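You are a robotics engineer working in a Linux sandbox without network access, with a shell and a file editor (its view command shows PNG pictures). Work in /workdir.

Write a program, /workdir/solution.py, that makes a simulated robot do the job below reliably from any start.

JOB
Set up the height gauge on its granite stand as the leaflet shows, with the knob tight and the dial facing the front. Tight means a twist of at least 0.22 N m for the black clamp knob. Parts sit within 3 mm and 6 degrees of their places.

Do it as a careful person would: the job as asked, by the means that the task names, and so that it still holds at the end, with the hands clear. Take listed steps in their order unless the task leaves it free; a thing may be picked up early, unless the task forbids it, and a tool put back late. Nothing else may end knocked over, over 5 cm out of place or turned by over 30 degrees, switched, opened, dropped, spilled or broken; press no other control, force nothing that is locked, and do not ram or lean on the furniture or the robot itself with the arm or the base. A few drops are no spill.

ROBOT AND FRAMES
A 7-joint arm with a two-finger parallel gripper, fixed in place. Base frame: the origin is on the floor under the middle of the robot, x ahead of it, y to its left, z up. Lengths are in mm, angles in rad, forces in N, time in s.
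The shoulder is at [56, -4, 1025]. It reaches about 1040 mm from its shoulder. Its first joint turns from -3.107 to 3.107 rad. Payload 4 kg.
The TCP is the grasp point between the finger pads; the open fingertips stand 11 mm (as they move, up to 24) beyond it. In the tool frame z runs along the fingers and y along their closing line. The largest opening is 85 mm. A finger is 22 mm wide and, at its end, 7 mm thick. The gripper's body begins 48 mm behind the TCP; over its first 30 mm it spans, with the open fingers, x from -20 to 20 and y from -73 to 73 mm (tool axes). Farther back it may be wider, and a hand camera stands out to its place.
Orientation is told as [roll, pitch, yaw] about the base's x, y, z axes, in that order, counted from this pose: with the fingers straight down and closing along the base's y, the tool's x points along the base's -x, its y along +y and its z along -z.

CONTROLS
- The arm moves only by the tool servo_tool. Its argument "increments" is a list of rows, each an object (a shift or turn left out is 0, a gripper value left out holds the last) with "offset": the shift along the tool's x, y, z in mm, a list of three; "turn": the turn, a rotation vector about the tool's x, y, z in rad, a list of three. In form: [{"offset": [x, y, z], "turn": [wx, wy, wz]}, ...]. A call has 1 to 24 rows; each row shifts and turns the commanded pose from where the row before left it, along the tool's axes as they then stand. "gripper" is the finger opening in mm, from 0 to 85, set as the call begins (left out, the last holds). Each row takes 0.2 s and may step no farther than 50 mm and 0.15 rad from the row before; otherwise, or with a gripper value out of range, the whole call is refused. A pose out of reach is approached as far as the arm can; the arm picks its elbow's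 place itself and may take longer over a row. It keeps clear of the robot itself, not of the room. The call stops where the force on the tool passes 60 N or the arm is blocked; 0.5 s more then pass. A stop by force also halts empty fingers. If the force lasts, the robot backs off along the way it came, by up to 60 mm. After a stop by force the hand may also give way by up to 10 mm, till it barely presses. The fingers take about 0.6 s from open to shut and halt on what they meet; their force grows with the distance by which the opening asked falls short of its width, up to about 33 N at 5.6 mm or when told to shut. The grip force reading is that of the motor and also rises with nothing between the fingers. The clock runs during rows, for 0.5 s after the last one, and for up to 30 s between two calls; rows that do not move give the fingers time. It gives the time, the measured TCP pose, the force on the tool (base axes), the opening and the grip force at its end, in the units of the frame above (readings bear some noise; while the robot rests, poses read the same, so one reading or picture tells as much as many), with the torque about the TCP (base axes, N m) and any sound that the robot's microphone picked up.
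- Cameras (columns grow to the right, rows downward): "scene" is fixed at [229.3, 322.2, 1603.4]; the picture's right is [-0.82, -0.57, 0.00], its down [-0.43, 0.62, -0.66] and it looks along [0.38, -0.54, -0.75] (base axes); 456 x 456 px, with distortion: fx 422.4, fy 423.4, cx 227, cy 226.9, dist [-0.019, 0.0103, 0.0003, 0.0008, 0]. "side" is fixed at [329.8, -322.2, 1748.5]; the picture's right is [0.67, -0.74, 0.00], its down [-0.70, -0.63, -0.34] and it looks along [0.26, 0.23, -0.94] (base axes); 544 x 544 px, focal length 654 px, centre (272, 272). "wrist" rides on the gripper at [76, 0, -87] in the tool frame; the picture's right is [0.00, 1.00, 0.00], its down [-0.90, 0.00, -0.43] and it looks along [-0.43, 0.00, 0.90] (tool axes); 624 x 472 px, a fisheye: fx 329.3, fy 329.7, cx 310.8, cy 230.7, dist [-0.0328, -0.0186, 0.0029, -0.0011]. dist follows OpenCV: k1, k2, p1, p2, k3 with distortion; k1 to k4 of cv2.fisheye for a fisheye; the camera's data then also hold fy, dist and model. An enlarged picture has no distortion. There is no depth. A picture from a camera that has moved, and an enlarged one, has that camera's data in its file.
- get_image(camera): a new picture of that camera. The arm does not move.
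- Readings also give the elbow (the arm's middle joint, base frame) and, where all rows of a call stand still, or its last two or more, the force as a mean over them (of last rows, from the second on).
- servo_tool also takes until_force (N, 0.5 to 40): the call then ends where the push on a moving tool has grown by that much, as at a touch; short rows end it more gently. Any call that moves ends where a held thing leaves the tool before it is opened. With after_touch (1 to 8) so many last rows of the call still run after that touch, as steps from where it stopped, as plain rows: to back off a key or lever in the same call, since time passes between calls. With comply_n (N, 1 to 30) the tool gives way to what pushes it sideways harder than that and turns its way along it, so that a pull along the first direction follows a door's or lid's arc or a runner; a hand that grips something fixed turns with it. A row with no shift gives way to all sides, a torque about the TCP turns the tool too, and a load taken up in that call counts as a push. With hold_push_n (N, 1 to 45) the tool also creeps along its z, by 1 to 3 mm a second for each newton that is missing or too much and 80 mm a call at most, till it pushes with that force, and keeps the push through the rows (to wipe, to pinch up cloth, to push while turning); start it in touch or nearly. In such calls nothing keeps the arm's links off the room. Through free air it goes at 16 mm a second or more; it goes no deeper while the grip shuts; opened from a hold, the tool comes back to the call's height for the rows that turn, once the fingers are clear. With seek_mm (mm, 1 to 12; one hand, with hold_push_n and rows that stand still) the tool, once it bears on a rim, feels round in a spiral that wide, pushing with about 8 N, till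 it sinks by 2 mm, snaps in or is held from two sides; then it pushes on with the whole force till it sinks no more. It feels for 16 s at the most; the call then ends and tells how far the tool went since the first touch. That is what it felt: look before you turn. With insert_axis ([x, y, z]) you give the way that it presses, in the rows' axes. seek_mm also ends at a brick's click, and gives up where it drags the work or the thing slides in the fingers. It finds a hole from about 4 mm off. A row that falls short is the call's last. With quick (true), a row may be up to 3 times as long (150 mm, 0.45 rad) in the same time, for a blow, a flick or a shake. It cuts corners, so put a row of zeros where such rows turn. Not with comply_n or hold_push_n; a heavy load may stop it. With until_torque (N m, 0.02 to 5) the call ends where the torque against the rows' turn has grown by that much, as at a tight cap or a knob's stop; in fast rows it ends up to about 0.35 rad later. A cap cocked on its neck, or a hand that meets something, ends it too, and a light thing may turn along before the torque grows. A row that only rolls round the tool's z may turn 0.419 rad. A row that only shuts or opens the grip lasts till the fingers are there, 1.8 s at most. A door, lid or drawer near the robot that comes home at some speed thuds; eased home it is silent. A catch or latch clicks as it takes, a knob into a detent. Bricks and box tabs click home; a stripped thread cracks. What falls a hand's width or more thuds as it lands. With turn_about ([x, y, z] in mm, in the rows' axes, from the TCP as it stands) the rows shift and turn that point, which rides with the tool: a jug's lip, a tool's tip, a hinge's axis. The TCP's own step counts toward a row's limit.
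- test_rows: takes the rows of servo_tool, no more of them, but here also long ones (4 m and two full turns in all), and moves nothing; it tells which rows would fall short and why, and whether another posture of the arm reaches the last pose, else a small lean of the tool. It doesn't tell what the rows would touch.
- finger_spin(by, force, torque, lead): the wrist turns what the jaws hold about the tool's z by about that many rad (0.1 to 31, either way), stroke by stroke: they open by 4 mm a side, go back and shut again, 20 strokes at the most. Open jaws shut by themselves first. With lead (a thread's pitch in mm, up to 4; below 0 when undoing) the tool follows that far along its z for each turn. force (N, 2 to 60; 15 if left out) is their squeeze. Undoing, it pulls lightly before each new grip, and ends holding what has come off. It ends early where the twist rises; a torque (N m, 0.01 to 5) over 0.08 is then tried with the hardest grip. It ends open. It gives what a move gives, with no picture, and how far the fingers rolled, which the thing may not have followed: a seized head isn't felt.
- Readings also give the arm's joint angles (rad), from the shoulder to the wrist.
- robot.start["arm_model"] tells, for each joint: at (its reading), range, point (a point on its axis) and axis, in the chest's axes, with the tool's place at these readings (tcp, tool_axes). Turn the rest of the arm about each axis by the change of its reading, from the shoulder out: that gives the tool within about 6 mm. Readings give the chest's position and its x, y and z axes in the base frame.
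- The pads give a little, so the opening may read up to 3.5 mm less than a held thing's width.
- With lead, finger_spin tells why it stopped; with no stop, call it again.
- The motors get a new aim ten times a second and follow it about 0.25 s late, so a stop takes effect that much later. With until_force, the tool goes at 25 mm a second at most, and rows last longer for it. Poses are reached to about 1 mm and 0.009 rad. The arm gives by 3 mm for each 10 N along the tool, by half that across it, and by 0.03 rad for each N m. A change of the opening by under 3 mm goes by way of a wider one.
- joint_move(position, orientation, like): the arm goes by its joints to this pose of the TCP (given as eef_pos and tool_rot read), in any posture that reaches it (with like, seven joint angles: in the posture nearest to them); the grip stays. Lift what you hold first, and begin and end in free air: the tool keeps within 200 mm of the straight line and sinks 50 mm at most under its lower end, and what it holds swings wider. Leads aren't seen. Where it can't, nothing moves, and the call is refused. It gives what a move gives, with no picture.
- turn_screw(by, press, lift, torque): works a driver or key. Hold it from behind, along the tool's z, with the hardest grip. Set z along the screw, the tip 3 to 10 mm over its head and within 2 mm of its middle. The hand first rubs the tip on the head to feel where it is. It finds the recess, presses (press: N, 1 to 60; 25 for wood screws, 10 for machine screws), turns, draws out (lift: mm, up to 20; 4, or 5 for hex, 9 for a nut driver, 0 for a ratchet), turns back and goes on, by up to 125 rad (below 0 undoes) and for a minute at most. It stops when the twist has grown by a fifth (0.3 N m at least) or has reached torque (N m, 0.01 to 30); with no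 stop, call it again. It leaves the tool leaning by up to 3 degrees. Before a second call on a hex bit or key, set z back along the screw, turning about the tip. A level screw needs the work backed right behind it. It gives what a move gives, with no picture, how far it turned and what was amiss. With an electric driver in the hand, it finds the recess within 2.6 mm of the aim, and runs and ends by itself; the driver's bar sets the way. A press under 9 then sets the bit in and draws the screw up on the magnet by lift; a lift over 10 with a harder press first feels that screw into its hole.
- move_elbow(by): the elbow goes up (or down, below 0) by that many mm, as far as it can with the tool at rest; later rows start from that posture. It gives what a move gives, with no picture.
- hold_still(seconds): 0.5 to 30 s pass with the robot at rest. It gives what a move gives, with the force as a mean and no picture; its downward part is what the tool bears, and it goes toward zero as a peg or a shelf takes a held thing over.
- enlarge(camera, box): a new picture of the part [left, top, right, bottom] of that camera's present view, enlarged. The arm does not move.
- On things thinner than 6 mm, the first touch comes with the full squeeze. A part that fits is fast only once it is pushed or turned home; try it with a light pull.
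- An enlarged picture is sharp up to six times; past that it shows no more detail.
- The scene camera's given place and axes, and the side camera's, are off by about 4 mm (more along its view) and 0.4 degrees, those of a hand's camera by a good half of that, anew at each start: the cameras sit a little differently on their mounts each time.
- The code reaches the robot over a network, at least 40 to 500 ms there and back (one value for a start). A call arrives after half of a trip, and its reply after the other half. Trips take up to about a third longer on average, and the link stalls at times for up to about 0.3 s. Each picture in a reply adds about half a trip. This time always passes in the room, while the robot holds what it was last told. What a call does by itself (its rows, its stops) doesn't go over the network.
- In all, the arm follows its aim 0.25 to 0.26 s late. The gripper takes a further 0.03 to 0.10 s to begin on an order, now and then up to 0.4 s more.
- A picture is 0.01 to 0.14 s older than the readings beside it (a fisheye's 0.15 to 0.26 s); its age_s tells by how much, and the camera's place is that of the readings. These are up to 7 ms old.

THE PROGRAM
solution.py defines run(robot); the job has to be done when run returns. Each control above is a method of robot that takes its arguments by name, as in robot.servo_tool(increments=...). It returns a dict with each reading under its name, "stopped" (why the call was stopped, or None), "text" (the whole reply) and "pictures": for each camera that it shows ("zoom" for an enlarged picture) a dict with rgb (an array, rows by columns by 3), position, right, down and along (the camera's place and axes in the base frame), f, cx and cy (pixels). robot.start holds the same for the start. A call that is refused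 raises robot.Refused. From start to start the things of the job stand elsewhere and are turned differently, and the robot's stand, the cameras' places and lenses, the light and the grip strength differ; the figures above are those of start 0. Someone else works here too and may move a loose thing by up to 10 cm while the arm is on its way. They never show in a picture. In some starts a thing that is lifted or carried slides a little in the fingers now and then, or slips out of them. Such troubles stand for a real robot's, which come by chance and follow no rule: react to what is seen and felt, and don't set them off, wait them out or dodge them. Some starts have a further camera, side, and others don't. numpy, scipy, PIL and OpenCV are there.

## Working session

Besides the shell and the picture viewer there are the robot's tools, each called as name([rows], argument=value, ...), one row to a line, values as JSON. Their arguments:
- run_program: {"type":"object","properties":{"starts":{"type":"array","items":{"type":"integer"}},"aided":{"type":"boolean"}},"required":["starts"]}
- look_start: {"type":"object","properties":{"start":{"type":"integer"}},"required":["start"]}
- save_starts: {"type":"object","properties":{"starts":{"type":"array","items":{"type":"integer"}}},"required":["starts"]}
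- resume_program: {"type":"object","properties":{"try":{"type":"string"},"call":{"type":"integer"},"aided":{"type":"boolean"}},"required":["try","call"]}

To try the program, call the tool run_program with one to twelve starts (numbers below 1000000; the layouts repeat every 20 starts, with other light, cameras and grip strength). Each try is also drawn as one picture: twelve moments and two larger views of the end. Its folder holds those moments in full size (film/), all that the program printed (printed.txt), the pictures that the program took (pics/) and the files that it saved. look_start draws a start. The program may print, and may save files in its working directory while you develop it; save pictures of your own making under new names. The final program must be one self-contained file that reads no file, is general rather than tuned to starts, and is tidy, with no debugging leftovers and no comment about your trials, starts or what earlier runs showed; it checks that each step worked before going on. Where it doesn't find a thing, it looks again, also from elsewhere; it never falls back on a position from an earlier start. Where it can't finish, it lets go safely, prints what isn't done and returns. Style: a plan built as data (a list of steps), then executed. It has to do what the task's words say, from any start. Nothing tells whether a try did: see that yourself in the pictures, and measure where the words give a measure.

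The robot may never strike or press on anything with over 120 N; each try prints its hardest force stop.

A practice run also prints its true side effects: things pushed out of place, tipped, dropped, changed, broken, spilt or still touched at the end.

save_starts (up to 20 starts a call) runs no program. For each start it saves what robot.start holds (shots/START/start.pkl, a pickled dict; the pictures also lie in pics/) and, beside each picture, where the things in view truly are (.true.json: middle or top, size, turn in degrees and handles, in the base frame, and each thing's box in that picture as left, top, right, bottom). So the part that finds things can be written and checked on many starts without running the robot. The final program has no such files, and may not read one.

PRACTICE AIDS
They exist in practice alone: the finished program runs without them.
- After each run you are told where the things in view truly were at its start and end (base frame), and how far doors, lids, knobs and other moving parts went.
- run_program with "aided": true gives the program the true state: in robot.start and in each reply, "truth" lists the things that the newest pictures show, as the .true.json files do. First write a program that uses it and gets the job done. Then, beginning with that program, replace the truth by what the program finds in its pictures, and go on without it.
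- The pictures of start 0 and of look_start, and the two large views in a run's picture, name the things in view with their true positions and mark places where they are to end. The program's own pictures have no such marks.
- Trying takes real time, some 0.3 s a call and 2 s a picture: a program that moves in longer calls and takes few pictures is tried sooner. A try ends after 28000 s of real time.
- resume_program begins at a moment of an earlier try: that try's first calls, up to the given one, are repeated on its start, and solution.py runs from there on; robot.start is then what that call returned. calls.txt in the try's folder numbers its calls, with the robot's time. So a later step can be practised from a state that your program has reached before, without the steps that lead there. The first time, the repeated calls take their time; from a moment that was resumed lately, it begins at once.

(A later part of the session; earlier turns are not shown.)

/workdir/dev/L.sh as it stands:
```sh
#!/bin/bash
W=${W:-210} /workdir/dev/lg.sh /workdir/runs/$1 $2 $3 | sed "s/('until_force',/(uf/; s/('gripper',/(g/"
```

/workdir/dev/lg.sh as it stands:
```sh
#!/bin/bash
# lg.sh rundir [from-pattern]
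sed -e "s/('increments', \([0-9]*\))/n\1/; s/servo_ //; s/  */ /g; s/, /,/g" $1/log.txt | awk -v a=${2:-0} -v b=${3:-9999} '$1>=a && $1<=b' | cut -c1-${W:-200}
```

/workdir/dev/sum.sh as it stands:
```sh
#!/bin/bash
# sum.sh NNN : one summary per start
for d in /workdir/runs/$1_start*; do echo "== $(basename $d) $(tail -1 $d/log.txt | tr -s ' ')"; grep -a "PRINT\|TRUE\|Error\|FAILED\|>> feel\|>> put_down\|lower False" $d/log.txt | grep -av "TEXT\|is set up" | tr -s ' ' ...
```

run_program(starts=[100,101,102,103,104,105,106,107,108,109,110,111], aided=true)

```text
start 100: the program ran to its end; ended at 608 s after 239 calls; force stops 0; side effects: none; picture: runs/025_start100/film.png
truly, at the start (base frame, mm): granite gauge stand middle [653.0, -102.0, 831.0], turned 103.0 degrees; round anvil middle [480.0, -69.0, 752.0], turned 65.0 degrees; brass height sleeve middle [470.0, -178.0, 794.0], turned -98.0 degrees; blue gauge arm middle [601.0, -366.0, 752.0], turned -96.0 degrees; dial gauge middle [717.0, -245.0, 801.0], turned 177.0 degrees; black clamp knob middle [533.0, -234.0, 751.0], turned -99.0 degrees; blue hose plug middle [475.0, 345.0, 748.0], turned -176.0 degrees; green hose plug middle [525.0, 345.0, 748.0], turned -176.0 degrees; red hose plug middle [575.0, 345.0, 748.0], turned -176.0 degrees; yellow hose plug middle [625.0, 345.0, 748.0], turned -176.0 degrees; anvil holder middle [520.0, 90.0, 747.0], turned -90.0 degrees
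truly, at the end (base frame, mm): granite gauge stand middle [653.0, -102.0, 831.0], turned 103.0 degrees; round anvil middle [681.0, -95.0, 780.0], turned 36.0 degrees; brass height sleeve middle [619.0, -110.0, 832.0], turned -92.0 degrees; blue gauge arm middle [648.0, -103.0, 898.0], turned 102.0 degrees; dial gauge middle [682.0, -97.0, 923.0], turned 103.0 degrees; black clamp knob middle [618.0, -110.0, 921.0], turned -90.0 degrees; anvil holder middle [520.0, 90.0, 747.0], turned -90.0 degrees
The height gauge is set up.

start 101: the program ran to its end; ended at 809 s after 274 calls; force stops 0; side effects: none; picture: runs/025_start101/film.png
truly, at the start (base frame, mm): granite gauge stand middle [550.0, -4.0, 831.0], turned -96.0 degrees; round anvil middle [513.0, 234.0, 752.0], turned 22.0 degrees; brass height sleeve middle [617.0, 163.0, 794.0], turned -152.0 degrees; blue gauge arm middle [388.0, -7.0, 752.0], turned -107.0 degrees; dial gauge middle [582.0, -182.0, 801.0], turned -106.0 degrees; black clamp knob middle [426.0, -210.0, 751.0], turned -104.0 degrees; worn felt middle [490.0, -430.0, 752.0], turned -90.0 degrees; brass hand nut middle [540.0, -580.0, 869.0], turned -90.0 degrees; gauge holder middle [582.0, -182.0, 764.0], turned -106.0 degrees; steel flange middle [540.0, -580.0, 854.0], turned -90.0 degrees; new felt middle [540.0, -580.0, 836.0], turned -90.0 degrees
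truly, at the end (base frame, mm): granite gauge stand middle [550.0, -4.0, 831.0], turned -97.0 degrees; round anvil middle [520.0, -1.0, 780.0], turned 37.0 degrees; brass height sleeve middle [585.0, -8.0, 832.0], turned -171.0 degrees; blue gauge arm middle [554.0, -4.0, 898.0], turned -97.0 degrees; dial gauge middle [520.0, 0.0, 923.0], turned -96.0 degrees; black clamp knob middle [585.0, -8.0, 921.0], turned -117.0 degrees; anvil holder middle [420.0, 190.0, 747.0], turned -90.0 degrees; gauge holder middle [582.0, -182.0, 764.0], turned -106.0 degrees; leaflet middle [779.0, -58.0, 873.0], turned -88.0 degrees
The height gauge is set up.

start 102: the program ran to its end; ended at 736 s after 253 calls; force stops 0; side effects: none; picture: runs/025_start102/film.png
truly, at the start (base frame, mm): granite gauge stand middle [530.0, 30.0, 831.0], turned -90.0 degrees; round anvil middle [387.0, 28.0, 752.0], turned -117.0 degrees; brass height sleeve middle [634.0, 8.0, 794.0], turned 59.0 degrees; blue gauge arm middle [371.0, -84.0, 752.0], turned 166.0 degrees; dial gauge middle [620.0, -167.0, 801.0], turned -98.0 degrees; black clamp knob middle [501.0, -162.0, 751.0], turned -36.0 degrees; anvil holder middle [420.0, 190.0, 747.0], turned -90.0 degrees; leaflet middle [788.0, 7.0, 873.0], turned -85.0 degrees; gauge holder middle [620.0, -167.0, 764.0], turned -98.0 degrees
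truly, at the end (base frame, mm): granite gauge stand middle [530.0, 30.0, 831.0], turned -90.0 degrees; round anvil middle [500.0, 30.0, 780.0], turned -77.0 degrees; brass height sleeve middle [564.0, 30.0, 832.0], turned 36.0 degrees; blue gauge arm middle [534.0, 30.0, 898.0], turned -90.0 degrees; dial gauge middle [500.0, 30.0, 923.0], turned -90.0 degrees; black clamp knob middle [565.0, 30.0, 921.0], turned -33.0 degrees; anvil holder middle [420.0, 190.0, 747.0], turned -90.0 degrees; gauge holder middle [620.0, -167.0, 764.0], turned -98.0 degrees
The height gauge is set up.

start 103: the program ran to its end; ended at 670 s after 233 calls; force stops 0; side effects: none; picture: runs/025_start103/film.png
truly, at the start (base frame, mm): granite gauge stand middle [609.0, -166.0, 831.0], turned -26.0 degrees; round anvil middle [591.0, 34.0, 752.0], turned 32.0 degrees; brass height sleeve middle [543.0, -303.0, 794.0], turned -26.0 degrees; blue gauge arm middle [449.0, -197.0, 752.0], turned 15.0 degrees; dial gauge middle [645.0, -386.0, 801.0], turned -77.0 degrees; black clamp knob middle [382.0, -393.0, 751.0], turned -37.0 degrees; gauge holder middle [645.0, -386.0, 764.0], turned -77.0 degrees; anvil holder middle [470.0, -10.0, 747.0], turned -90.0 degrees; leaflet middle [828.0, -196.0, 873.0], turned -89.0 degrees; worn felt middle [540.0, -630.0, 752.0], turned -90.0 degrees
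truly, at the end (base frame, mm): granite gauge stand middle [609.0, -166.0, 831.0], turned -26.0 degrees; round anvil middle [596.0, -192.0, 780.0], turned -47.0 degrees; brass height sleeve middle [624.0, -134.0, 832.0], turned 3.0 degrees; blue gauge arm middle [611.0, -162.0, 898.0], turned -27.0 degrees; dial gauge middle [595.0, -192.0, 923.0], turned -26.0 degrees; black clamp knob middle [625.0, -134.0, 921.0], turned -18.0 degrees; anvil holder middle [470.0, -10.0, 747.0], turned -90.0 degrees; blue hose plug middle [425.0, 245.0, 748.0], turned -176.0 degrees; green hose plug middle [475.0, 245.0, 748.0], turned -176.0 degrees
The height gauge is set up.

start 104: the program ran to its end; ended at 850 s after 286 calls; force stops 0; side effects: none; picture: runs/025_start104/film.png
truly, at the start (base frame, mm): granite gauge stand middle [658.0, -129.0, 831.0], turned -83.0 degrees; round anvil middle [697.0, 155.0, 752.0], turned 70.0 degrees; brass height sleeve middle [471.0, -65.0, 794.0], turned -39.0 degrees; blue gauge arm middle [538.0, -63.0, 752.0], turned -6.0 degrees; dial gauge middle [705.0, -314.0, 801.0], turned -101.0 degrees; black clamp knob middle [554.0, -268.0, 751.0], turned 6.0 degrees; anvil holder middle [570.0, 40.0, 747.0], turned -90.0 degrees; blue hose plug middle [525.0, 295.0, 748.0], turned -176.0 degrees; green hose plug middle [575.0, 295.0, 748.0], turned -176.0 degrees; red hose plug middle [625.0, 295.0, 748.0], turned -176.0 degrees
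truly, at the end (base frame, mm): granite gauge stand middle [658.0, -129.0, 831.0], turned -82.0 degrees; round anvil middle [628.0, -132.0, 780.0], turned 22.0 degrees; brass height sleeve middle [693.0, -124.0, 832.0], turned -32.0 degrees; blue gauge arm middle [662.0, -128.0, 898.0], turned -83.0 degrees; dial gauge middle [628.0, -132.0, 923.0], turned -82.0 degrees; black clamp knob middle [692.0, -124.0, 921.0], turned -19.0 degrees; anvil holder middle [570.0, 40.0, 747.0], turned -90.0 degrees
the fingers missed the round anvil
The height gauge is set up.

start 105: the program ran to its end; ended at 1957 s after 743 calls; force stops 0; side effects: hg sleeve on the floor; picture: runs/025_start105/film.png
truly, at the start (base frame, mm): granite gauge stand middle [627.0, -95.0, 831.0], turned -97.0 degrees; round anvil middle [688.0, 69.0, 752.0], turned 28.0 degrees; brass height sleeve middle [477.0, -100.0, 794.0], turned -119.0 degrees; blue gauge arm middle [462.0, -240.0, 752.0], turned -147.0 degrees; dial gauge middle [671.0, -296.0, 801.0], turned -67.0 degrees; black clamp knob middle [582.0, -237.0, 751.0], turned 22.0 degrees; anvil holder middle [520.0, 90.0, 747.0], turned -90.0 degrees; gauge holder middle [671.0, -295.0, 764.0], turned -67.0 degrees; leaflet middle [897.0, -2.0, 873.0], turned -72.0 degrees
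truly, at the end (base frame, mm): granite gauge stand middle [627.0, -95.0, 831.0], turned -97.0 degrees; round anvil middle [598.0, -91.0, 780.0], turned 57.0 degrees; brass height sleeve middle [305.0, 140.0, 16.0], turned -83.0 degrees; blue gauge arm middle [462.0, -240.0, 752.0], turned -147.0 degrees; dial gauge middle [671.0, -296.0, 801.0], turned -67.0 degrees; black clamp knob middle [582.0, -237.0, 751.0], turned 22.0 degrees; anvil holder middle [520.0, 93.0, 747.0], turned -94.0 degrees; blue hose plug middle [475.0, 344.0, 748.0], turned -176.0 degrees; green hose plug middle [525.0, 344.0, 748.0], turned -176.0 degrees; red hose plug middle [575.0, 344.0, 748.0], turned -176.0 degrees; yellow hose plug middle [625.0, 344.0, 748.0], turned -176.0 degrees
the brass sleeve slipped out of the fing
the brass sleeve is not found
the brass sleeve is not found
the brass sleeve is not found
the brass sleeve is not found
the brass sleeve is not found
put the sleeve over the column; put the

start 106: the program ran to its end; ended at 681 s after 254 calls; force stops 0; side effects: none; picture: runs/025_start106/film.png
truly, at the start (base frame, mm): granite gauge stand middle [703.0, -44.0, 831.0], turned -112.0 degrees; round anvil middle [766.0, 99.0, 752.0], turned 178.0 degrees; brass height sleeve middle [551.0, -100.0, 794.0], turned -48.0 degrees; blue gauge arm middle [536.0, 25.0, 752.0], turned -96.0 degrees; dial gauge middle [711.0, -236.0, 801.0], turned -107.0 degrees; black clamp knob middle [609.0, -230.0, 751.0], turned 48.0 degrees; anvil holder middle [570.0, 140.0, 747.0], turned -90.0 degrees
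truly, at the end (base frame, mm): granite gauge stand middle [703.0, -44.0, 831.0], turned -112.0 degrees; round anvil middle [675.0, -32.0, 780.0], turned -162.0 degrees; brass height sleeve middle [735.0, -57.0, 832.0], turned -38.0 degrees; blue gauge arm middle [707.0, -45.0, 898.0], turned -113.0 degrees; dial gauge middle [675.0, -31.0, 923.0], turned -112.0 degrees; black clamp knob middle [735.0, -57.0, 921.0], turned 63.0 degrees; anvil holder middle [570.0, 140.0, 747.0], turned -90.0 degrees
the dial gauge slid to the fingertips
The height gauge is set up.

start 107: the program ran to its end; ended at 863 s after 288 calls; force stops 0; side effects: none; picture: runs/025_start107/film.png
truly, at the start (base frame, mm): granite gauge stand middle [570.0, -1.0, 831.0], turned -106.0 degrees; round anvil middle [583.0, 266.0, 752.0], turned -32.0 degrees; brass height sleeve middle [486.0, -181.0, 794.0], turned 76.0 degrees; blue gauge arm middle [396.0, 4.0, 752.0], turned 1.0 degrees; dial gauge middle [602.0, -162.0, 801.0], turned -108.0 degrees; black clamp knob middle [568.0, -271.0, 751.0], turned -132.0 degrees; anvil holder middle [470.0, 140.0, 747.0], turned -90.0 degrees; red hose plug middle [525.0, 395.0, 748.0], turned -176.0 degrees; green hose plug middle [475.0, 395.0, 748.0], turned -176.0 degrees; yellow hose plug middle [575.0, 395.0, 748.0], turned -176.0 degrees; leaflet middle [797.0, -64.0, 873.0], turned -86.0 degrees; blue hose plug middle [425.0, 395.0, 748.0], turned -176.0 degrees
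truly, at the end (base frame, mm): granite gauge stand middle [570.0, -1.0, 831.0], turned -106.0 degrees; round anvil middle [540.0, 7.0, 780.0], turned -26.0 degrees; brass height sleeve middle [603.0, -10.0, 832.0], turned 101.0 degrees; blue gauge arm middle [574.0, -2.0, 898.0], turned -106.0 degrees; dial gauge middle [541.0, 7.0, 923.0], turned -106.0 degrees; black clamp knob middle [603.0, -11.0, 921.0], turned -92.0 degrees; anvil holder middle [470.0, 140.0, 747.0], turned -90.0 degrees; gauge holder middle [602.0, -162.0, 764.0], turned -108.0 degrees
The height gauge is set up.

start 108: the program ran to its end; ended at 745 s after 246 calls; force stops 0; side effects: none; picture: runs/025_start108/film.png
truly, at the start (base frame, mm): granite gauge stand middle [639.0, 22.0, 831.0], turned 77.0 degrees; round anvil middle [507.0, 30.0, 752.0], turned 147.0 degrees; brass height sleeve middle [634.0, 190.0, 794.0], turned -36.0 degrees; blue gauge arm middle [488.0, -63.0, 752.0], turned -53.0 degrees; dial gauge middle [682.0, -190.0, 801.0], turned -78.0 degrees; black clamp knob middle [462.0, -205.0, 751.0], turned -84.0 degrees; gauge holder middle [682.0, -190.0, 764.0], turned -78.0 degrees; anvil holder middle [520.0, 190.0, 747.0], turned -90.0 degrees
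truly, at the end (base frame, mm): granite gauge stand middle [634.0, 78.0, 831.0], turned 83.0 degrees; round anvil middle [664.0, 74.0, 780.0], turned -145.0 degrees; brass height sleeve middle [599.0, 82.0, 832.0], turned -46.0 degrees; blue gauge arm middle [630.0, 78.0, 898.0], turned 82.0 degrees; dial gauge middle [664.0, 73.0, 923.0], turned 83.0 degrees; black clamp knob middle [599.0, 82.0, 921.0], turned -73.0 degrees; anvil holder middle [520.0, 190.0, 747.0], turned -90.0 degrees
the stand is not where it was
The height gauge is set up.

start 109: the program ran to its end; ended at 917 s after 315 calls; force stops 0; side effects: none; picture: runs/025_start109/film.png
truly, at the start (base frame, mm): granite gauge stand middle [663.0, -29.0, 831.0], turned -92.0 degrees; round anvil middle [525.0, 65.0, 752.0], turned 93.0 degrees; brass height sleeve middle [695.0, 123.0, 794.0], turned -126.0 degrees; blue gauge arm middle [491.0, -217.0, 752.0], turned 45.0 degrees; dial gauge middle [704.0, -203.0, 801.0], turned -66.0 degrees; black clamp knob middle [584.0, -228.0, 751.0], turned 144.0 degrees; anvil holder middle [520.0, 140.0, 747.0], turned -90.0 degrees; green hose plug middle [525.0, 394.0, 748.0], turned -176.0 degrees; blue hose plug middle [475.0, 394.0, 748.0], turned -176.0 degrees; red hose plug middle [575.0, 394.0, 748.0], turned -176.0 degrees; yellow hose plug middle [625.0, 394.0, 748.0], turned -176.0 degrees
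truly, at the end (base frame, mm): granite gauge stand middle [578.0, -78.0, 831.0], turned -94.0 degrees; round anvil middle [547.0, -77.0, 780.0], turned 85.0 degrees; brass height sleeve middle [613.0, -80.0, 832.0], turned -139.0 degrees; blue gauge arm middle [582.0, -78.0, 898.0], turned -94.0 degrees; dial gauge middle [548.0, -76.0, 923.0], turned -93.0 degrees; black clamp knob middle [613.0, -80.0, 921.0], turned 164.0 degrees; anvil holder middle [520.0, 140.0, 747.0], turned -90.0 degrees
the stand is not where it was
The height gauge is set up.

start 110: the program ran to its end; ended at 671 s after 251 calls; force stops 0; side effects: none; picture: runs/025_start110/film.png
truly, at the start (base frame, mm): granite gauge stand middle [697.0, -91.0, 831.0], turned 169.0 degrees; round anvil middle [679.0, 62.0, 752.0], turned 47.0 degrees; brass height sleeve middle [659.0, 140.0, 794.0], turned -51.0 degrees; blue gauge arm middle [499.0, -216.0, 752.0], turned 34.0 degrees; dial gauge middle [769.0, -258.0, 801.0], turned -76.0 degrees; black clamp knob middle [684.0, -243.0, 751.0], turned 118.0 degrees; gauge holder middle [769.0, -258.0, 764.0], turned -76.0 degrees; worn felt middle [640.0, -530.0, 752.0], turned -90.0 degrees
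truly, at the end (base frame, mm): granite gauge stand middle [697.0, -91.0, 831.0], turned 169.0 degrees; round anvil middle [703.0, -61.0, 780.0], turned 19.0 degrees; brass height sleeve middle [690.0, -125.0, 832.0], turned -84.0 degrees; blue gauge arm middle [696.0, -95.0, 898.0], turned 168.0 degrees; dial gauge middle [703.0, -62.0, 923.0], turned 169.0 degrees; black clamp knob middle [690.0, -125.0, 921.0], turned 52.0 degrees; anvil holder middle [570.0, 90.0, 747.0], turned -90.0 degrees
The height gauge is set up.

start 111: the program ran to its end; ended at 1027 s after 337 calls; force stops 0; side effects: none; picture: runs/025_start111/film.png
truly, at the start (base frame, mm): granite gauge stand middle [671.0, -90.0, 831.0], turned 87.0 degrees; round anvil middle [541.0, -88.0, 752.0], turned 132.0 degrees; brass height sleeve middle [460.0, -159.0, 794.0], turned -151.0 degrees; blue gauge arm middle [443.0, 43.0, 752.0], turned 2.0 degrees; dial gauge middle [735.0, -222.0, 801.0], turned -92.0 degrees; black clamp knob middle [515.0, -311.0, 751.0], turned 10.0 degrees; anvil holder middle [520.0, 90.0, 747.0], turned -90.0 degrees; gauge holder middle [735.0, -222.0, 764.0], turned -92.0 degrees
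truly, at the end (base frame, mm): granite gauge stand middle [671.0, -90.0, 831.0], turned 87.0 degrees; round anvil middle [701.0, -91.0, 780.0], turned -38.0 degrees; brass height sleeve middle [636.0, -88.0, 832.0], turned -77.0 degrees; blue gauge arm middle [667.0, -89.0, 898.0], turned 88.0 degrees; dial gauge middle [701.0, -91.0, 923.0], turned 87.0 degrees; black clamp knob middle [636.0, -88.0, 921.0], turned 37.0 degrees; anvil holder middle [520.0, 90.0, 747.0], turned -90.0 degrees
the brass sleeve slipped out of the fing
The height gauge is set up.
```

```bash
cd /workdir; W=130 dev/sum.sh 025 | grep -av "not found"; grep -ac "move_e" runs/025*/log.txt | tr '\n' ' '; n=$(grep -a "PRINT.*slipped" runs/025_start105/log.txt | head -1 | awk '{print $1}');  W=190 dev/L.sh 025_start105 $((n-12)) $((n+3)) | cut -c1-180
```

```text
== 025_start100 239 608.2 cpu 47.332035589
 61 117.3 >> feel 4 10
 98 181.6 >> feel 4 10
239 608.2 TRUE anvil [1, 1, 0] t0 sleev [0, 0, 0] t0 arm [0, 1, 0] t0 y0 knob [0, 1, 0] t0 gauge [-2, 1, -1] t0 y0
== 025_start101 274 809.3 cpu 146.904529515
259 780.8 >> feel 4 10
274 809.3 TRUE anvil [1, 0, 0] t0 sleev [0, 0, 0] t0 arm [0, 0, 0] t0 y0 knob [0, 0, 0] t0 gauge [0, 0, -1] t0 y0
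== 025_start102 253 735.5 cpu 147.425081999
253 735.5 TRUE anvil [0, 0, 0] t0 sleev [0, -1, 0] t0 arm [0, 0, 0] t0 y0 knob [0, 0, 0] t0 gauge [0, 0, -1] t0 y0
== 025_start103 233 670.3 cpu 60.942245288
233 670.3 TRUE anvil [0, 1, 0] t0 sleev [-1, 0, 0] t0 arm [0, 0, 0] t0 y0 knob [0, 1, 0] t0 gauge [-1, 1, -1] t0 y0
== 025_start104 286 849.9 cpu 121.61035859
 57 163.7 PRINT put the anvil into the socket: the fingers missed the round anvil
 63 174.2 FIT FAILED round anvil 0.00 n 0 [697.56 154.85 751.59] yaw -122.2 tilt 0.0 | true [657.0, 94.0, 752.0] 70.0 0
286 849.9 TRUE anvil [-1, 0, 0] t0 sleev [0, 0, 0] t0 arm [0, 0, 0] t0 y0 knob [0, -1, 0] t0 gauge [-1, 0, -1] t0 y0
== 025_start105 743 1957.1 cpu 421.523045044
 87 169.4 PRINT put the sleeve over the column: the brass sleeve slipped out of the fingers
743 1957.1 PRINT Not done: put the sleeve over the column; put the arm onto the column; screw the knob on tight; put the dial gaug
743 1957.1 TRUE anvil [0, 1, 0] t0 sleev [-194, -383, -816] t90 arm [164, -150, -146] t0 y-49 knob [146, -62, -170] t0 gauge [194,
== 025_start106 254 680.7 cpu 47.322996268
213 597.6 PRINT put the dial gauge into the arm, facing the front: the dial gauge slid to the fingertips
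254 680.7 TRUE anvil [-1, 0, 0] t0 sleev [0, 0, 0] t0 arm [-1, 0, 0] t0 y0 knob [0, 0, 0] t0 gauge [-2, 0, -1] t0 y0
== 025_start107 288 862.9 cpu 195.013161299
288 862.9 TRUE anvil [1, -1, 0] t0 sleev [0, -1, 0] t0 arm [0, 0, 0] t0 y0 knob [1, -1, 0] t0 gauge [0, 0, -1] t0 y0
== 025_start108 246 744.2 cpu 50.156559257
 29 74.6 FIT FAILED granite stand 0.03 n 7 [639.88 23.49 833.62] yaw 77.1 tilt 0.3 | true [634.0, 78.0, 831.0] 83.0 0
 29 74.6 PRINT measure the stand: the stand is not where it was
246 744.2 TRUE anvil [0, 0, 0] t0 sleev [0, 0, 0] t0 arm [0, 0, 0] t0 y0 knob [0, 0, 0] t0 gauge [-1, 0, -1] t0 y0
== 025_start109 315 917.3 cpu 237.979643305
 44 125.5 FIT FAILED granite stand 0.05 n 11 [663.46 -27.33 828.81] yaw -91.4 tilt 0.2 | true [578.0, -78.0, 831.0] -94.0 0
 44 125.5 PRINT measure the stand: the stand is not where it was
315 917.3 TRUE anvil [1, -1, 0] t0 sleev [0, 0, 0] t0 arm [0, 0, 0] t0 y0 knob [0, 0, 0] t0 gauge [0, 0, -1] t0 y0
== 025_start110 251 670.7 cpu 62.30855289
 65 141.0 >> feel 4 10
251 670.7 TRUE anvil [0, -1, 0] t0 sleev [0, 0, 0] t0 arm [0, 0, 0] t0 y0 knob [0, 0, 0] t0 gauge [0, 1, -1] t0 y0
== 025_start111 337 1026.7 cpu 262.22779521
147 485.6 PRINT put the sleeve over the column: the brass sleeve slipped out of the fingers
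188 577.1 >> feel 4 10
337 1026.7 TRUE anvil [1, 0, 0] t0 sleev [0, 0, 0] t180 arm [1, 0, 0] t0 y0 knob [0, 0, 0] t0 gauge [1, 0, -1] t0 y0
runs/025_start100/log.txt:0 runs/025_start101/log.txt:0 runs/025_start102/log.txt:0 runs/025_start103/log.txt:0 runs/025_start104/log.txt:1 runs/025_start105/log.txt:9 runs/025_start106/log.txt:1 runs/025_start107/log.txt:0 runs/025_start108/log.txt:0 runs/025_start109/log.txt:8 runs/025_start110/log.txt:0 runs/025_start111/log.txt:0  75 153.2 . n3 (g50.0) p [503.9,-106.3,932.9] F [0.5,0.7,0.1] T [-0.03,-0.03,0.0] w 49.3 j [-0.1,0.2,-0.1,1.3] 
 76 154.9 . n5 p [478.6,-99.0,895.7] F [0.4,-0.2,-0.7] T [-0.01,0.01,0.0] w 49.3 j [-0.1,0.2,-0.1,0.9] 
 78 155.9 fit brass sleeve 1.00 n 215 [477.18 -99.57 793.13] yaw 179.7 tilt 0.1 | true [477.0,-100.0,794.0] -119.0 0
 79 157.4 . n3 p [477.9,-98.4,880.3] F [-0.3,-0.2,-0.1] T [-0.01,0.01,0.0] w 49.3 j [-0.1,0.2,-0.1,0.8] 
 79 157.4 settled in 0 from [ 0.88 1.17 -0.01] to [ 0.88 1.17 -0.01] [-0.35 -0.1 -0.11] aim off [-0.88 -1.17 0.01]
 80 160.0 . n10 (uf6) p [477.6,-98.2,840.3] F [0.3,1.0,0.3] T [0.02,-0.04,0.01] w 49.3 j [-0.1,0.1,-0.1,0.7] 
 81 160.7 . n1 p [478.4,-99.2,840.8] F [-0.3,1.0,0.1] T [-0.03,-0.02,0.0] w 49.3 j [-0.1,0.1,-0.1,0.7] 
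 82 161.5 . n1 p [477.5,-99.9,840.4] F [0.4,-0.6,0.1] T [-0.01,0.0,-0.01] w 49.3 j [-0.1,0.1,-0.1,0.7] 
 82 161.5 settled in 2 from [ 0.51 1.37 -0.01] to [ 0.41 -0.33 0.09] [-0.35 -0.1 -0.11] aim off [-1.35 -0.58 -0.34]
 83 162.9 . n3 (g0.0) p [477.4,-99.7,840.3] F [-0.1,0.0,0.0] T [-0.05,-0.04,-0.02] w 31.4 j [-0.1,0.1,-0.1,0.7] 
 83 162.9 >> lift
 84 163.8 . n2 (uf15) p [476.0,-99.7,847.7] F [-0.5,0.3,-3.6] T [-0.03,-0.02,0.01] w 31.4 j [-0.1,0.1,-0.1,0.7] 
 86 164.9 load 0.96 n 204 bite 29 change [-0.61 0.21 -0.08] [ 0.47 -0.04 -0. ] [476.13 -99.89 801.26] yaw 179.6 tilt 0.3 | true [476.0,-100.0,802.0] -119.0 0
 86 164.9 >> insert brass sleeve 0.0
 86 164.9 >> hover
 87 169.4 . n13 p [476.8,-99.9,988.6] F [0.5,0.9,0.0] T [0.04,0.0,0.01] w 0.1 j [-0.1,0.2,-0.1,1.2] STOP
 87 169.4 TEXT {'heard': 'thud'} stopped in row 13: the held thing left the tool; the commanded pose is now the measured on
 87 169.4 !! hover Trouble('the brass sleeve slipped out of the fingers')
 87 169.4 PRINT put the sleeve over the column: the brass sleeve slipped out of the fingers
 87 169.4 >> recover
 87 169.4 >> release
 88 170.8 . n3 (g18.1) p [476.8,-99.9,988.7] F [-0.5,-0.1,0.2] T [-0.02,-0.03,0.02] w 18.2 j [-0.1,0.2,-0.1,1.2] 
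 88 170.8 TEXT {'heard': 'thud'} 
 89 172.4 . n5 p [476.0,-99.8,1042.9] F [-0.5,0.8,0.9] T [0.0,0.01,0.01] w 18.2 j [-0.1,0.2,-0.0,1.3] 
 89 172.4 >> fit brass sleeve
 89 172.4 >> find brass sleeve
 89 172.4 >> search brass sleeve
 90 173.8 . n4 p [475.4,-99.3,1070.6] F [1.0,-1.0,0.4] T [-0.01,0.0,-0.02] w 18.2 j [-0.1,0.2,-0.0,1.4] 
 90 173.8 >> has_dropped_in brass sleeve
```

```bash
cd /workdir && ls && wc -l src/*.py && cat build.sh
```

```text
__pycache__
build.sh
dev
pics
runs
shots
solution.py
src
src_017
src_018
src_020
src_022
src_025
start0
  184 src/a_geometry.py
  184 src/b_things.py
  415 src/c_vision.py
  448 src/d_motion.py
  108 src/e_grips.py
  525 src/f_job.py
 1864 total
#!/bin/bash
# ./build.sh [final|dump]
cd /workdir
cat src/a_geometry.py src/b_things.py src/c_vision.py src/d_motion.py src/e_grips.py src/f_job.py > solution.py
if [ "$1" != final ]; then cat dev/debug.py >> solution.py; fi
if [ "$1" = dump ]; then echo "_S['dump'] = True" >> solution.py; fi
python -m py_compile solution.py && wc -l solution.py
```

```bash
cd /workdir && cat src/a_geometry.py src/b_things.py
```

```text
"""Sets up the height gauge on its granite stand, in the order of the leaflet.

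The parts are found with the hand camera: coarsely by their colours, finely by
fitting their edges.  Grips and paths are chosen against a simple model of the
hand, the arm's reach and the things on the bench.  Lengths are in mm, angles
in rad; a pose is a 4 x 4 matrix in the robot's base frame.
"""
import contextlib
import copy
import functools
import itertools
from collections import Counter, namedtuple

import cv2
import numpy as np
from scipy.optimize import least_squares
from scipy.spatial.transform import Rotation

PI = np.pi
X, Y, UP = np.eye(3)
HERE = np.eye(4)


# ---------------------------------------------------------------- geometry

def unit(v):
    return v / np.maximum(np.linalg.norm(v, axis=-1, keepdims=True), 1e-12)


def wrap(angle):
    return (angle + PI) % (2 * PI) - PI


def frame(origin=(0, 0, 0), axes=HERE[:3, :3]):
    pose = np.eye(4)
    pose[:3, :3], pose[:3, 3] = axes, origin
    return pose


def shift(x=0.0, y=0.0, z=0.0):
    return frame((x, y, z))


def turn(vector, about=(0, 0, 0)):
    """A turn by a rotation vector about a point."""
    axes = Rotation.from_rotvec(vector).as_matrix()
    return frame(about - axes @ about, axes)


def raised(pose, height):
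    return shift(z=height) @ pose


def backed(pose, distance):
    return pose @ shift(z=-distance)


def inverse(pose):
    return frame(-pose[:3, :3].T @ pose[:3, 3], pose[:3, :3].T)


def place(pose, points):
    return points @ pose[:3, :3].T + pose[:3, 3]


def rotation_vector(pose):
    return Rotation.from_matrix(pose[:3, :3]).as_rotvec()


def twist(six):
    """The pose made of a shift and a rotation vector."""
    return frame(six[:3]) @ turn(six[3:])


def apart(a, b):
    """The distance and the angle between two poses."""
    step = inverse(a) @ b
    return np.linalg.norm(step[:3, 3]), np.linalg.norm(rotation_vector(step))


def swing(a, b):
    """The shortest rotation vector that takes direction a to direction b."""
    axis = np.cross(a, b)
    return unit(axis) * np.arctan2(np.linalg.norm(axis), a @ b)


def ramp(value, low, high):
    return np.clip((value - low) / (high - low), 0, 1)


class Solid:
    """A box, or a cylinder along the z of its own frame."""

    def __init__(self, pose, half, is_round, paint=None):
        self.pose, self.half = pose, np.asarray(half, float)
        self.is_round, self.paint = is_round, paint

    def moved(self, pose):
        return Solid(pose @ self.pose, self.half, self.is_round, self.paint)

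    def local(self, points):
        return (points - self.pose[:3, 3]) @ self.pose[:3, :3]

    def distance(self, points):
        """The signed distance of points from the surface."""
        p = self.local(points)
        if self.is_round:
            over = np.c_[np.hypot(p[:, 0], p[:, 1]), np.abs(p[:, 2])] - self.half[1:]
        else:
            over = np.abs(p) - self.half
        return np.linalg.norm(np.maximum(over, 0), axis=1) + np.minimum(over.max(1), 0)

    def depth(self, eye, rays, shrink=0.0):
        """How far unit rays from the eye go till they meet it; infinite where they miss."""
        start, rays = self.local(eye), rays @ self.pose[:3, :3]
        rays = np.where(np.abs(rays) < 1e-9, 1e-9, rays)
        half = np.maximum(self.half - shrink, 1e-3)
        a, b = (-half - start) / rays, (half - start) / rays
        near, far = np.minimum(a, b).max(1), np.maximum(a, b).min(1)
        if self.is_round:
            square = (rays[:, :2] ** 2).sum(1)
            middle = -(rays[:, :2] @ start[:2]) / square
            chord = middle ** 2 - (start[:2] @ start[:2] - half[0] ** 2) / square
            root = np.sqrt(np.maximum(chord, 0))
            near = np.maximum(near, middle - root)
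            far = np.where(chord > 0, np.minimum(far, middle + root), -np.inf)
        return np.where((near < far) & (near > 0), near, np.inf)

    def skin(self, spacing):
        """Points spread over the surface."""
        ticks = [np.linspace(-h, h, int(np.ceil(2 * h / spacing)) + 1) for h in self.half]
        grid = np.stack(np.meshgrid(*ticks), -1).reshape(-1, 3)
        grid = grid[(np.abs(grid) > self.half - 1e-6).any(1)]
        if self.is_round:
            grid[:, :2] = unit(grid[:, :2]) * np.abs(grid[:, :2]).max(1, keepdims=True)
        return place(self.pose, grid)

    def outline(self, eye):
        """The two lines along which the eye sees a cylinder end."""
        across = self.local(eye) * [1, 1, 0]
        radius, length = self.half[1:]
        near = min(radius / max(np.linalg.norm(across), 1e-6), 0.99)
        curves = []
        for side in (-1, 1):
            foot = radius * (near * unit(across)
                             + side * np.sqrt(1 - near ** 2) * np.cross(UP, unit(across)))
            curves.append(line(foot - UP * length * 0.8, foot + UP * length * 0.8, self.pose, max(0.9, length / 22)))
        return curves


def box(xs, ys, zs, paint=None):
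    spans = np.array([xs, ys, zs], float)
    return Solid(frame(spans.mean(1)), np.ptp(spans, axis=1) / 2, False, paint)


def rod(radius, z0, z1, paint=None, at=HERE):
    return Solid(at @ shift(z=(z0 + z1) / 2), (radius, radius, abs(z1 - z0) / 2), True, paint)


def line(a, b, at=HERE, spacing=2.5):
    """A curve is an array of rows: point, tangent, and which side is the brighter (or 0)."""
    a, b = place(at, np.array([a, b], float))
    count = max(2, int(np.linalg.norm(b - a) / spacing))
    steps = (np.arange(count)[:, None] + 0.5) / count
    return np.c_[a + steps * (b - a), np.tile(unit(b - a), (count, 1)), np.zeros(count)]


def arc(radius, z, at=HERE, span=(0, 2 * PI), bright=0, spacing=2.0):
    """bright is 1 where the inside of the arc is the brighter side, -1 for the outside."""
    count = max(4, int(max(radius, 6) * (span[1] - span[0]) / spacing))
    angles = span[0] + (span[1] - span[0]) * (np.arange(count) + 0.5) / count
    out = np.c_[np.cos(angles), np.sin(angles), np.zeros(count)]
    return np.c_[place(at, radius * out + UP * z), np.cross(UP, out) @ at[:3, :3].T,
                 np.full(count, bright)]


def box_edges(xs, ys, zs, corner, spacing=2.5):
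    """The level edges of a box whose upright edges are rounded."""
    curves = []
    for z in zs:
        curves += [line((xs[0] + corner, y, z), (xs[1] - corner, y, z), spacing=spacing) for y in ys]
        curves += [line((x, ys[0] + corner, z), (x, ys[1] - corner, z), spacing=spacing) for x in xs]
    return curves


# ---------------------------------------------------------------- the things

class Thing:
    """The shape of a thing, in its own frame.

    solids stand for its bulk, marks are holes and patches on them, curves are
    its edges, and the cylinders in outlined show an outline too.  rests are the
    ways it can lie, each as (turn, number of headings that look different[,
    height of the origin]).  twin turns it over into its own shape.  paint is the
    colour to look for.  A grip is (frame with y along the closing line, width,
    bites); a bite tells how far the fingertips pass the frame's origin, and how far
    to the side of it the middle of the pads lies.
    """

    def __init__(self, name, solids, curves, rests, paint, marks=(), outlined=(), grips=(), twin=None):
        self.name, self.solids, self.marks = name, solids, list(marks)
        self.curves, self.outlined = np.vstack(curves), [solids[i] for i in outlined]
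        self.paint, self.grips, self.twins = paint, grips, [HERE] + ([] if twin is None else [twin])
        self.is_round = rests[0][1] == 1
        self.skin = np.vstack([solid.skin(5) for solid in solids])
        self.middle = (self.skin.min(0) + self.skin.max(0)) / 2
        self.radius = np.linalg.norm(self.skin - self.middle, axis=1).max()
        self.rests = [(shift(z=height[0]) @ turn(vector) if height else self.on(turn(vector), 0), headings)
                      for vector, headings, *height in rests]

    def on(self, pose, floor):
        """The pose, raised or lowered till the thing touches the floor."""
        return raised(pose, floor - place(pose, self.skin)[:, 2].min())

    def carrying(self, parts):
        """The thing with parts on it, each given with its pose."""
        whole = copy.copy(self)
        for part, pose in parts:
            curves = np.c_[place(pose, part.curves[:, :3]), part.curves[:, 3:6] @ pose[:3, :3].T, part.curves[:, 6]]
            whole.curves, whole.solids = np.vstack([whole.curves, curves]), whole.solids + part.at(pose)
        return whole

    def at(self, pose):
        return [solid.moved(pose) for solid in self.solids]

    def centre(self, pose):
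        return place(pose, self.middle)

    def tidied(self, pose):
        """The same shape in the same place: the right way up and, if round, with its y level."""
        pose = max((pose @ twin for twin in self.twins), key=lambda twin: twin[2, 2])
        return pose @ turn(UP * np.arctan2(-pose[2, 1], -pose[2, 0])) if self.is_round else pose

    def alike(self, pose, model):
        """The same shape in the same place, with its frame turned as nearly as can be like a model."""
        pose = min((pose @ twin for twin in self.twins), key=lambda twin: -twin[:3, 2] @ model[:3, 2])
        step = inverse(pose) @ model
        spin = np.arctan2(step[1, 0] - step[0, 1], step[0, 0] + step[1, 1])
        return pose @ turn(UP * spin) if self.is_round else pose

    def laid(self, pose, floor):
        """The way to rest on a floor that is nearest to a pose."""
        pose = self.tidied(pose)
        rest, pose = max(((rest, pose @ twin) for rest, _ in self.rests for twin in self.twins),
                         key=lambda pair: pair[0][2, :3] @ pair[1][2, :3])
        pose = turn(swing(pose[:3, :3] @ rest[2, :3], UP), self.centre(pose)) @ pose
        return raised(pose, floor + rest[2, 3] - pose[2, 3])

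    def edges(self, pose, eye):
        """Points, tangents and bright sides of the edges that the thing itself leaves in sight."""
        eye = place(inverse(pose), eye)
        curves = np.vstack([self.curves] + [c for s in self.outlined for c in s.outline(eye)])
        curves = curves[in_sight(curves[:, :3], eye, self.solids)]
        return place(pose, curves[:, :3]), curves[:, 3:6] @ pose[:3, :3].T, curves[:, 6]


def in_sight(points, eye, solids, shrink=0.7):
    reach = np.linalg.norm(points - eye, axis=1)
    rays = (points - eye) / reach[:, None]
    seen = np.ones(len(points), bool)
    for solid in solids:
        seen &= solid.depth(eye, rays, shrink) > reach
    return seen


def round_rests(lean):
    """A mushroom stands on its stalk, on its head or on its rim, or leans on stalk and rim."""
    return [(UP * 0, 1), (Y * PI, 1), (Y * PI / 2, 24), (Y * lean, 24)]


SOCKET, COLUMN, DIAL_HOLE = shift(y=-30), shift(y=35), shift(y=-65)
D_ARC = (PI - 0.6, 2 * PI + 0.6)
CORNERS = [(2.3, -8.7), (2.3, 8.7)]  # bites that let a leaning hand grip close to the bench
FACING = turn(X * PI / 2)  # z points out of the dial's face

STAND = Thing(
    "granite stand",
    [box((-75, 75), (-65, 65), (0, 38), "stone"), rod(10, 38, 168.7, at=COLUMN), rod(4, 168.7, 182, at=COLUMN)],
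    box_edges((-74.6, 74.6), (-64.6, 64.6), [37.4], 6, spacing=5)
    + [arc(16.05, 37.9, SOCKET, bright=1), arc(12.3, 37.9, SOCKET, bright=-1),
       arc(9.75, 168.7, COLUMN, D_ARC, spacing=1), arc(3, 182, COLUMN, spacing=1.5)],
    rests=[(UP * 0, 36)], paint="stone",
    marks=[rod(16, 37, 38.2, "brass", SOCKET), rod(12.5, 37, 38.4, "dark", SOCKET)])

ANVIL = Thing(
    "round anvil",
    [rod(21, 10, 24), rod(12, 0, 10)],
    [arc(20.4, 24), arc(21, 10.6), arc(20.4, 10), arc(12, 1), arc(11, 0)]
    + [arc(radius + side * 0.38, 24, bright=-side, spacing=3) for radius in (6, 11, 16) for side in (-1, 1)],
    rests=round_rests(0.82), paint="steel", outlined=[0, 1],
    marks=[rod(20.6, 9.9, 24.1, "steel"), rod(11.4, -0.1, 1, "steel")],
    grips=[(shift(z=18), 42, [(5.5, 0), (3, 0)] + CORNERS)])

SLEEVE = Thing(
    "brass sleeve",
    [rod(16, 0, 108, "brass")],
    [arc(radius, z, spacing=1.5) for radius in (15.75, 11.6) for z in (0, 108)],
    rests=[(UP * 0, 1), (Y * PI / 2, 36)], paint="brass", outlined=[0],
    marks=[rod(11, -0.1, 108.1)], twin=turn(Y * PI, UP * 54),
    grips=[(shift(z=z), 32, [(8, 0), (3, 0)]) for z in (86, 62)])

ARM = Thing(
    "blue arm",
    [box((-17, 17), (-81, 19), (0, 24), "blue")],
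    box_edges((-16.95, 16.95), (-81.1, 18.9), [0.2, 23.8], 8)
    + [curve for z in (0, 24) for curve in
       (arc(10.43, z, span=D_ARC, spacing=1), line((-6, 7.37, z), (6, 7.37, z), spacing=1),
        arc(4.33, z, DIAL_HOLE, spacing=1.2))],
    rests=[(UP * 0, 36), (Y * PI / 2, 36)], paint="blue",
    marks=[rod(9.5, -0.1, 24.1, "hole", shift(y=-1)), rod(4.4, -0.1, 24.1, "hole", DIAL_HOLE)],
    grips=[(shift(y=y, z=12) @ roll @ turn(UP * side * PI / 2), width, [(8, 0), (5, 0), (2, 0)]) for side in (-1, 1)
           for y, roll, width in ((-18, HERE, 34), (-50, HERE, 34), (-31, shift(x=10) @ turn(Y * PI / 2), 24))],
    twin=turn(Y * PI, UP * 12))

KNOB = Thing(
    "black knob",
    [rod(17, 6, 19, "dark"), rod(14.5, 19, 22, "dark"), rod(11.5, 0, 6, "dark")],
    [arc(14.4, 22), arc(16.75, 19.1), arc(17, 6.3), arc(11.5, 0)],
    rests=round_rests(0.76), paint="dark", outlined=[0],
    grips=[(shift(z=12), 34, [(7, 0), (4, 0)] + CORNERS)])

DIAL = Thing(
    "dial gauge",
    [rod(28, 3.6, 9.6, "dark", FACING), rod(26, -8.8, 3.6, "steel", FACING), rod(3.5, 25, 35),
     rod(7, -31.5, -25), rod(4, -57.5, -31.5), rod(2, -71.5, -57.5)],
    [arc(radius, z, FACING, bright=bright, spacing=3) for radius, z, bright in
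     ((27.6, 9.6, 0), (28, 3.9, 0), (26, 2.3, 0), (26, -7.5, 0), (24.45, -9, 0), (24.7, 9.3, 1), (1.5, 10, -1))]
    + [arc(2.8, 35), arc(3.5, 34.2), arc(6.9, -31.5), line((-1, 0, -71.5), (1, 0, -71.5), spacing=0.5)],
    rests=[(UP * 0, 36, 79.5), (X * PI / 2, 36), (-X * PI / 2, 36), (Y * 1.19, 36), (-Y * 1.19, 36),
           (UP * 0, 36, 31.5)],
    paint="shiny", outlined=[0, 1, 2, 3, 4, 5],
    marks=[rod(24.6, 9, 9.7, "steel", FACING), rod(3, -70, -26, "shiny")],
    grips=[(shift(z=4) @ turn(UP * heading), 19, [(12, 0), (6, 0)]) for heading in (0, PI)]
    + [(shift(y=y) @ turn(UP * side * PI / 2), width, bites) for side in (-1, 1) for y, width, bites in
       ((-6.8, 56, [(9, 0), (6, 0)]), (1.3, 52, [(3, 0)] + CORNERS))])

HOLDER = Thing(
    "gauge holder",
    [box((-35, 35), (-30, 30), (0, 48), "wood")],
    box_edges((-35, 35), (-30, 30), [0.3, 47.8], 6),
    rests=[(UP * 0, 36)], paint="wood", marks=[rod(5, 47, 48.1)])

TILE = Thing(
    "anvil holder",
    [box((-28, 28), (-28, 28), (0, 14), "steel")],
    box_edges((-27.7, 27.7), (-27.7, 27.7), [13.8], 6),
    rests=[(UP * 0, 24)], paint="steel", marks=[rod(13, 13, 14.1)])


def fingertip(opening):
    """How far the fingertips stand beyond the TCP."""
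    return np.sqrt(57.15 ** 2 - (opening / 2 - 5.5) ** 2) - 33


def finger_solids(opening):
    """The fingers and the palm, in the tool's frame."""
    tip, inner = fingertip(opening), opening / 2
    solids = [box((-17, 17), (-42, 42), (-98, -48))]
    for side in (-1, 1):
        for x, y0, y1, z0, z1 in ((11, 0, 7, -8, 0), (11, 0, 13.5, -40, -6), (18, 1, 31, -52, -34)):
            solids.append(box((-x, x), (side * (inner + y0), side * (inner + y1)), (tip + z0, tip + z1)))
        solids.append(box((-20, 20), (side * max(0.6 * inner + 3, 8), side * (60 + 0.3 * inner)), (-90, tip - 50)))
    return solids


WRIST_SOLIDS = [rod(39, -265, -97), rod(52, -360, -265), box((-56, -30), (-17, 17), (-115, -78)),
                box((35, 96), (-14, 14), (-122, -82)), box((30, 75), (-47, 47), (-166, -138))]
```

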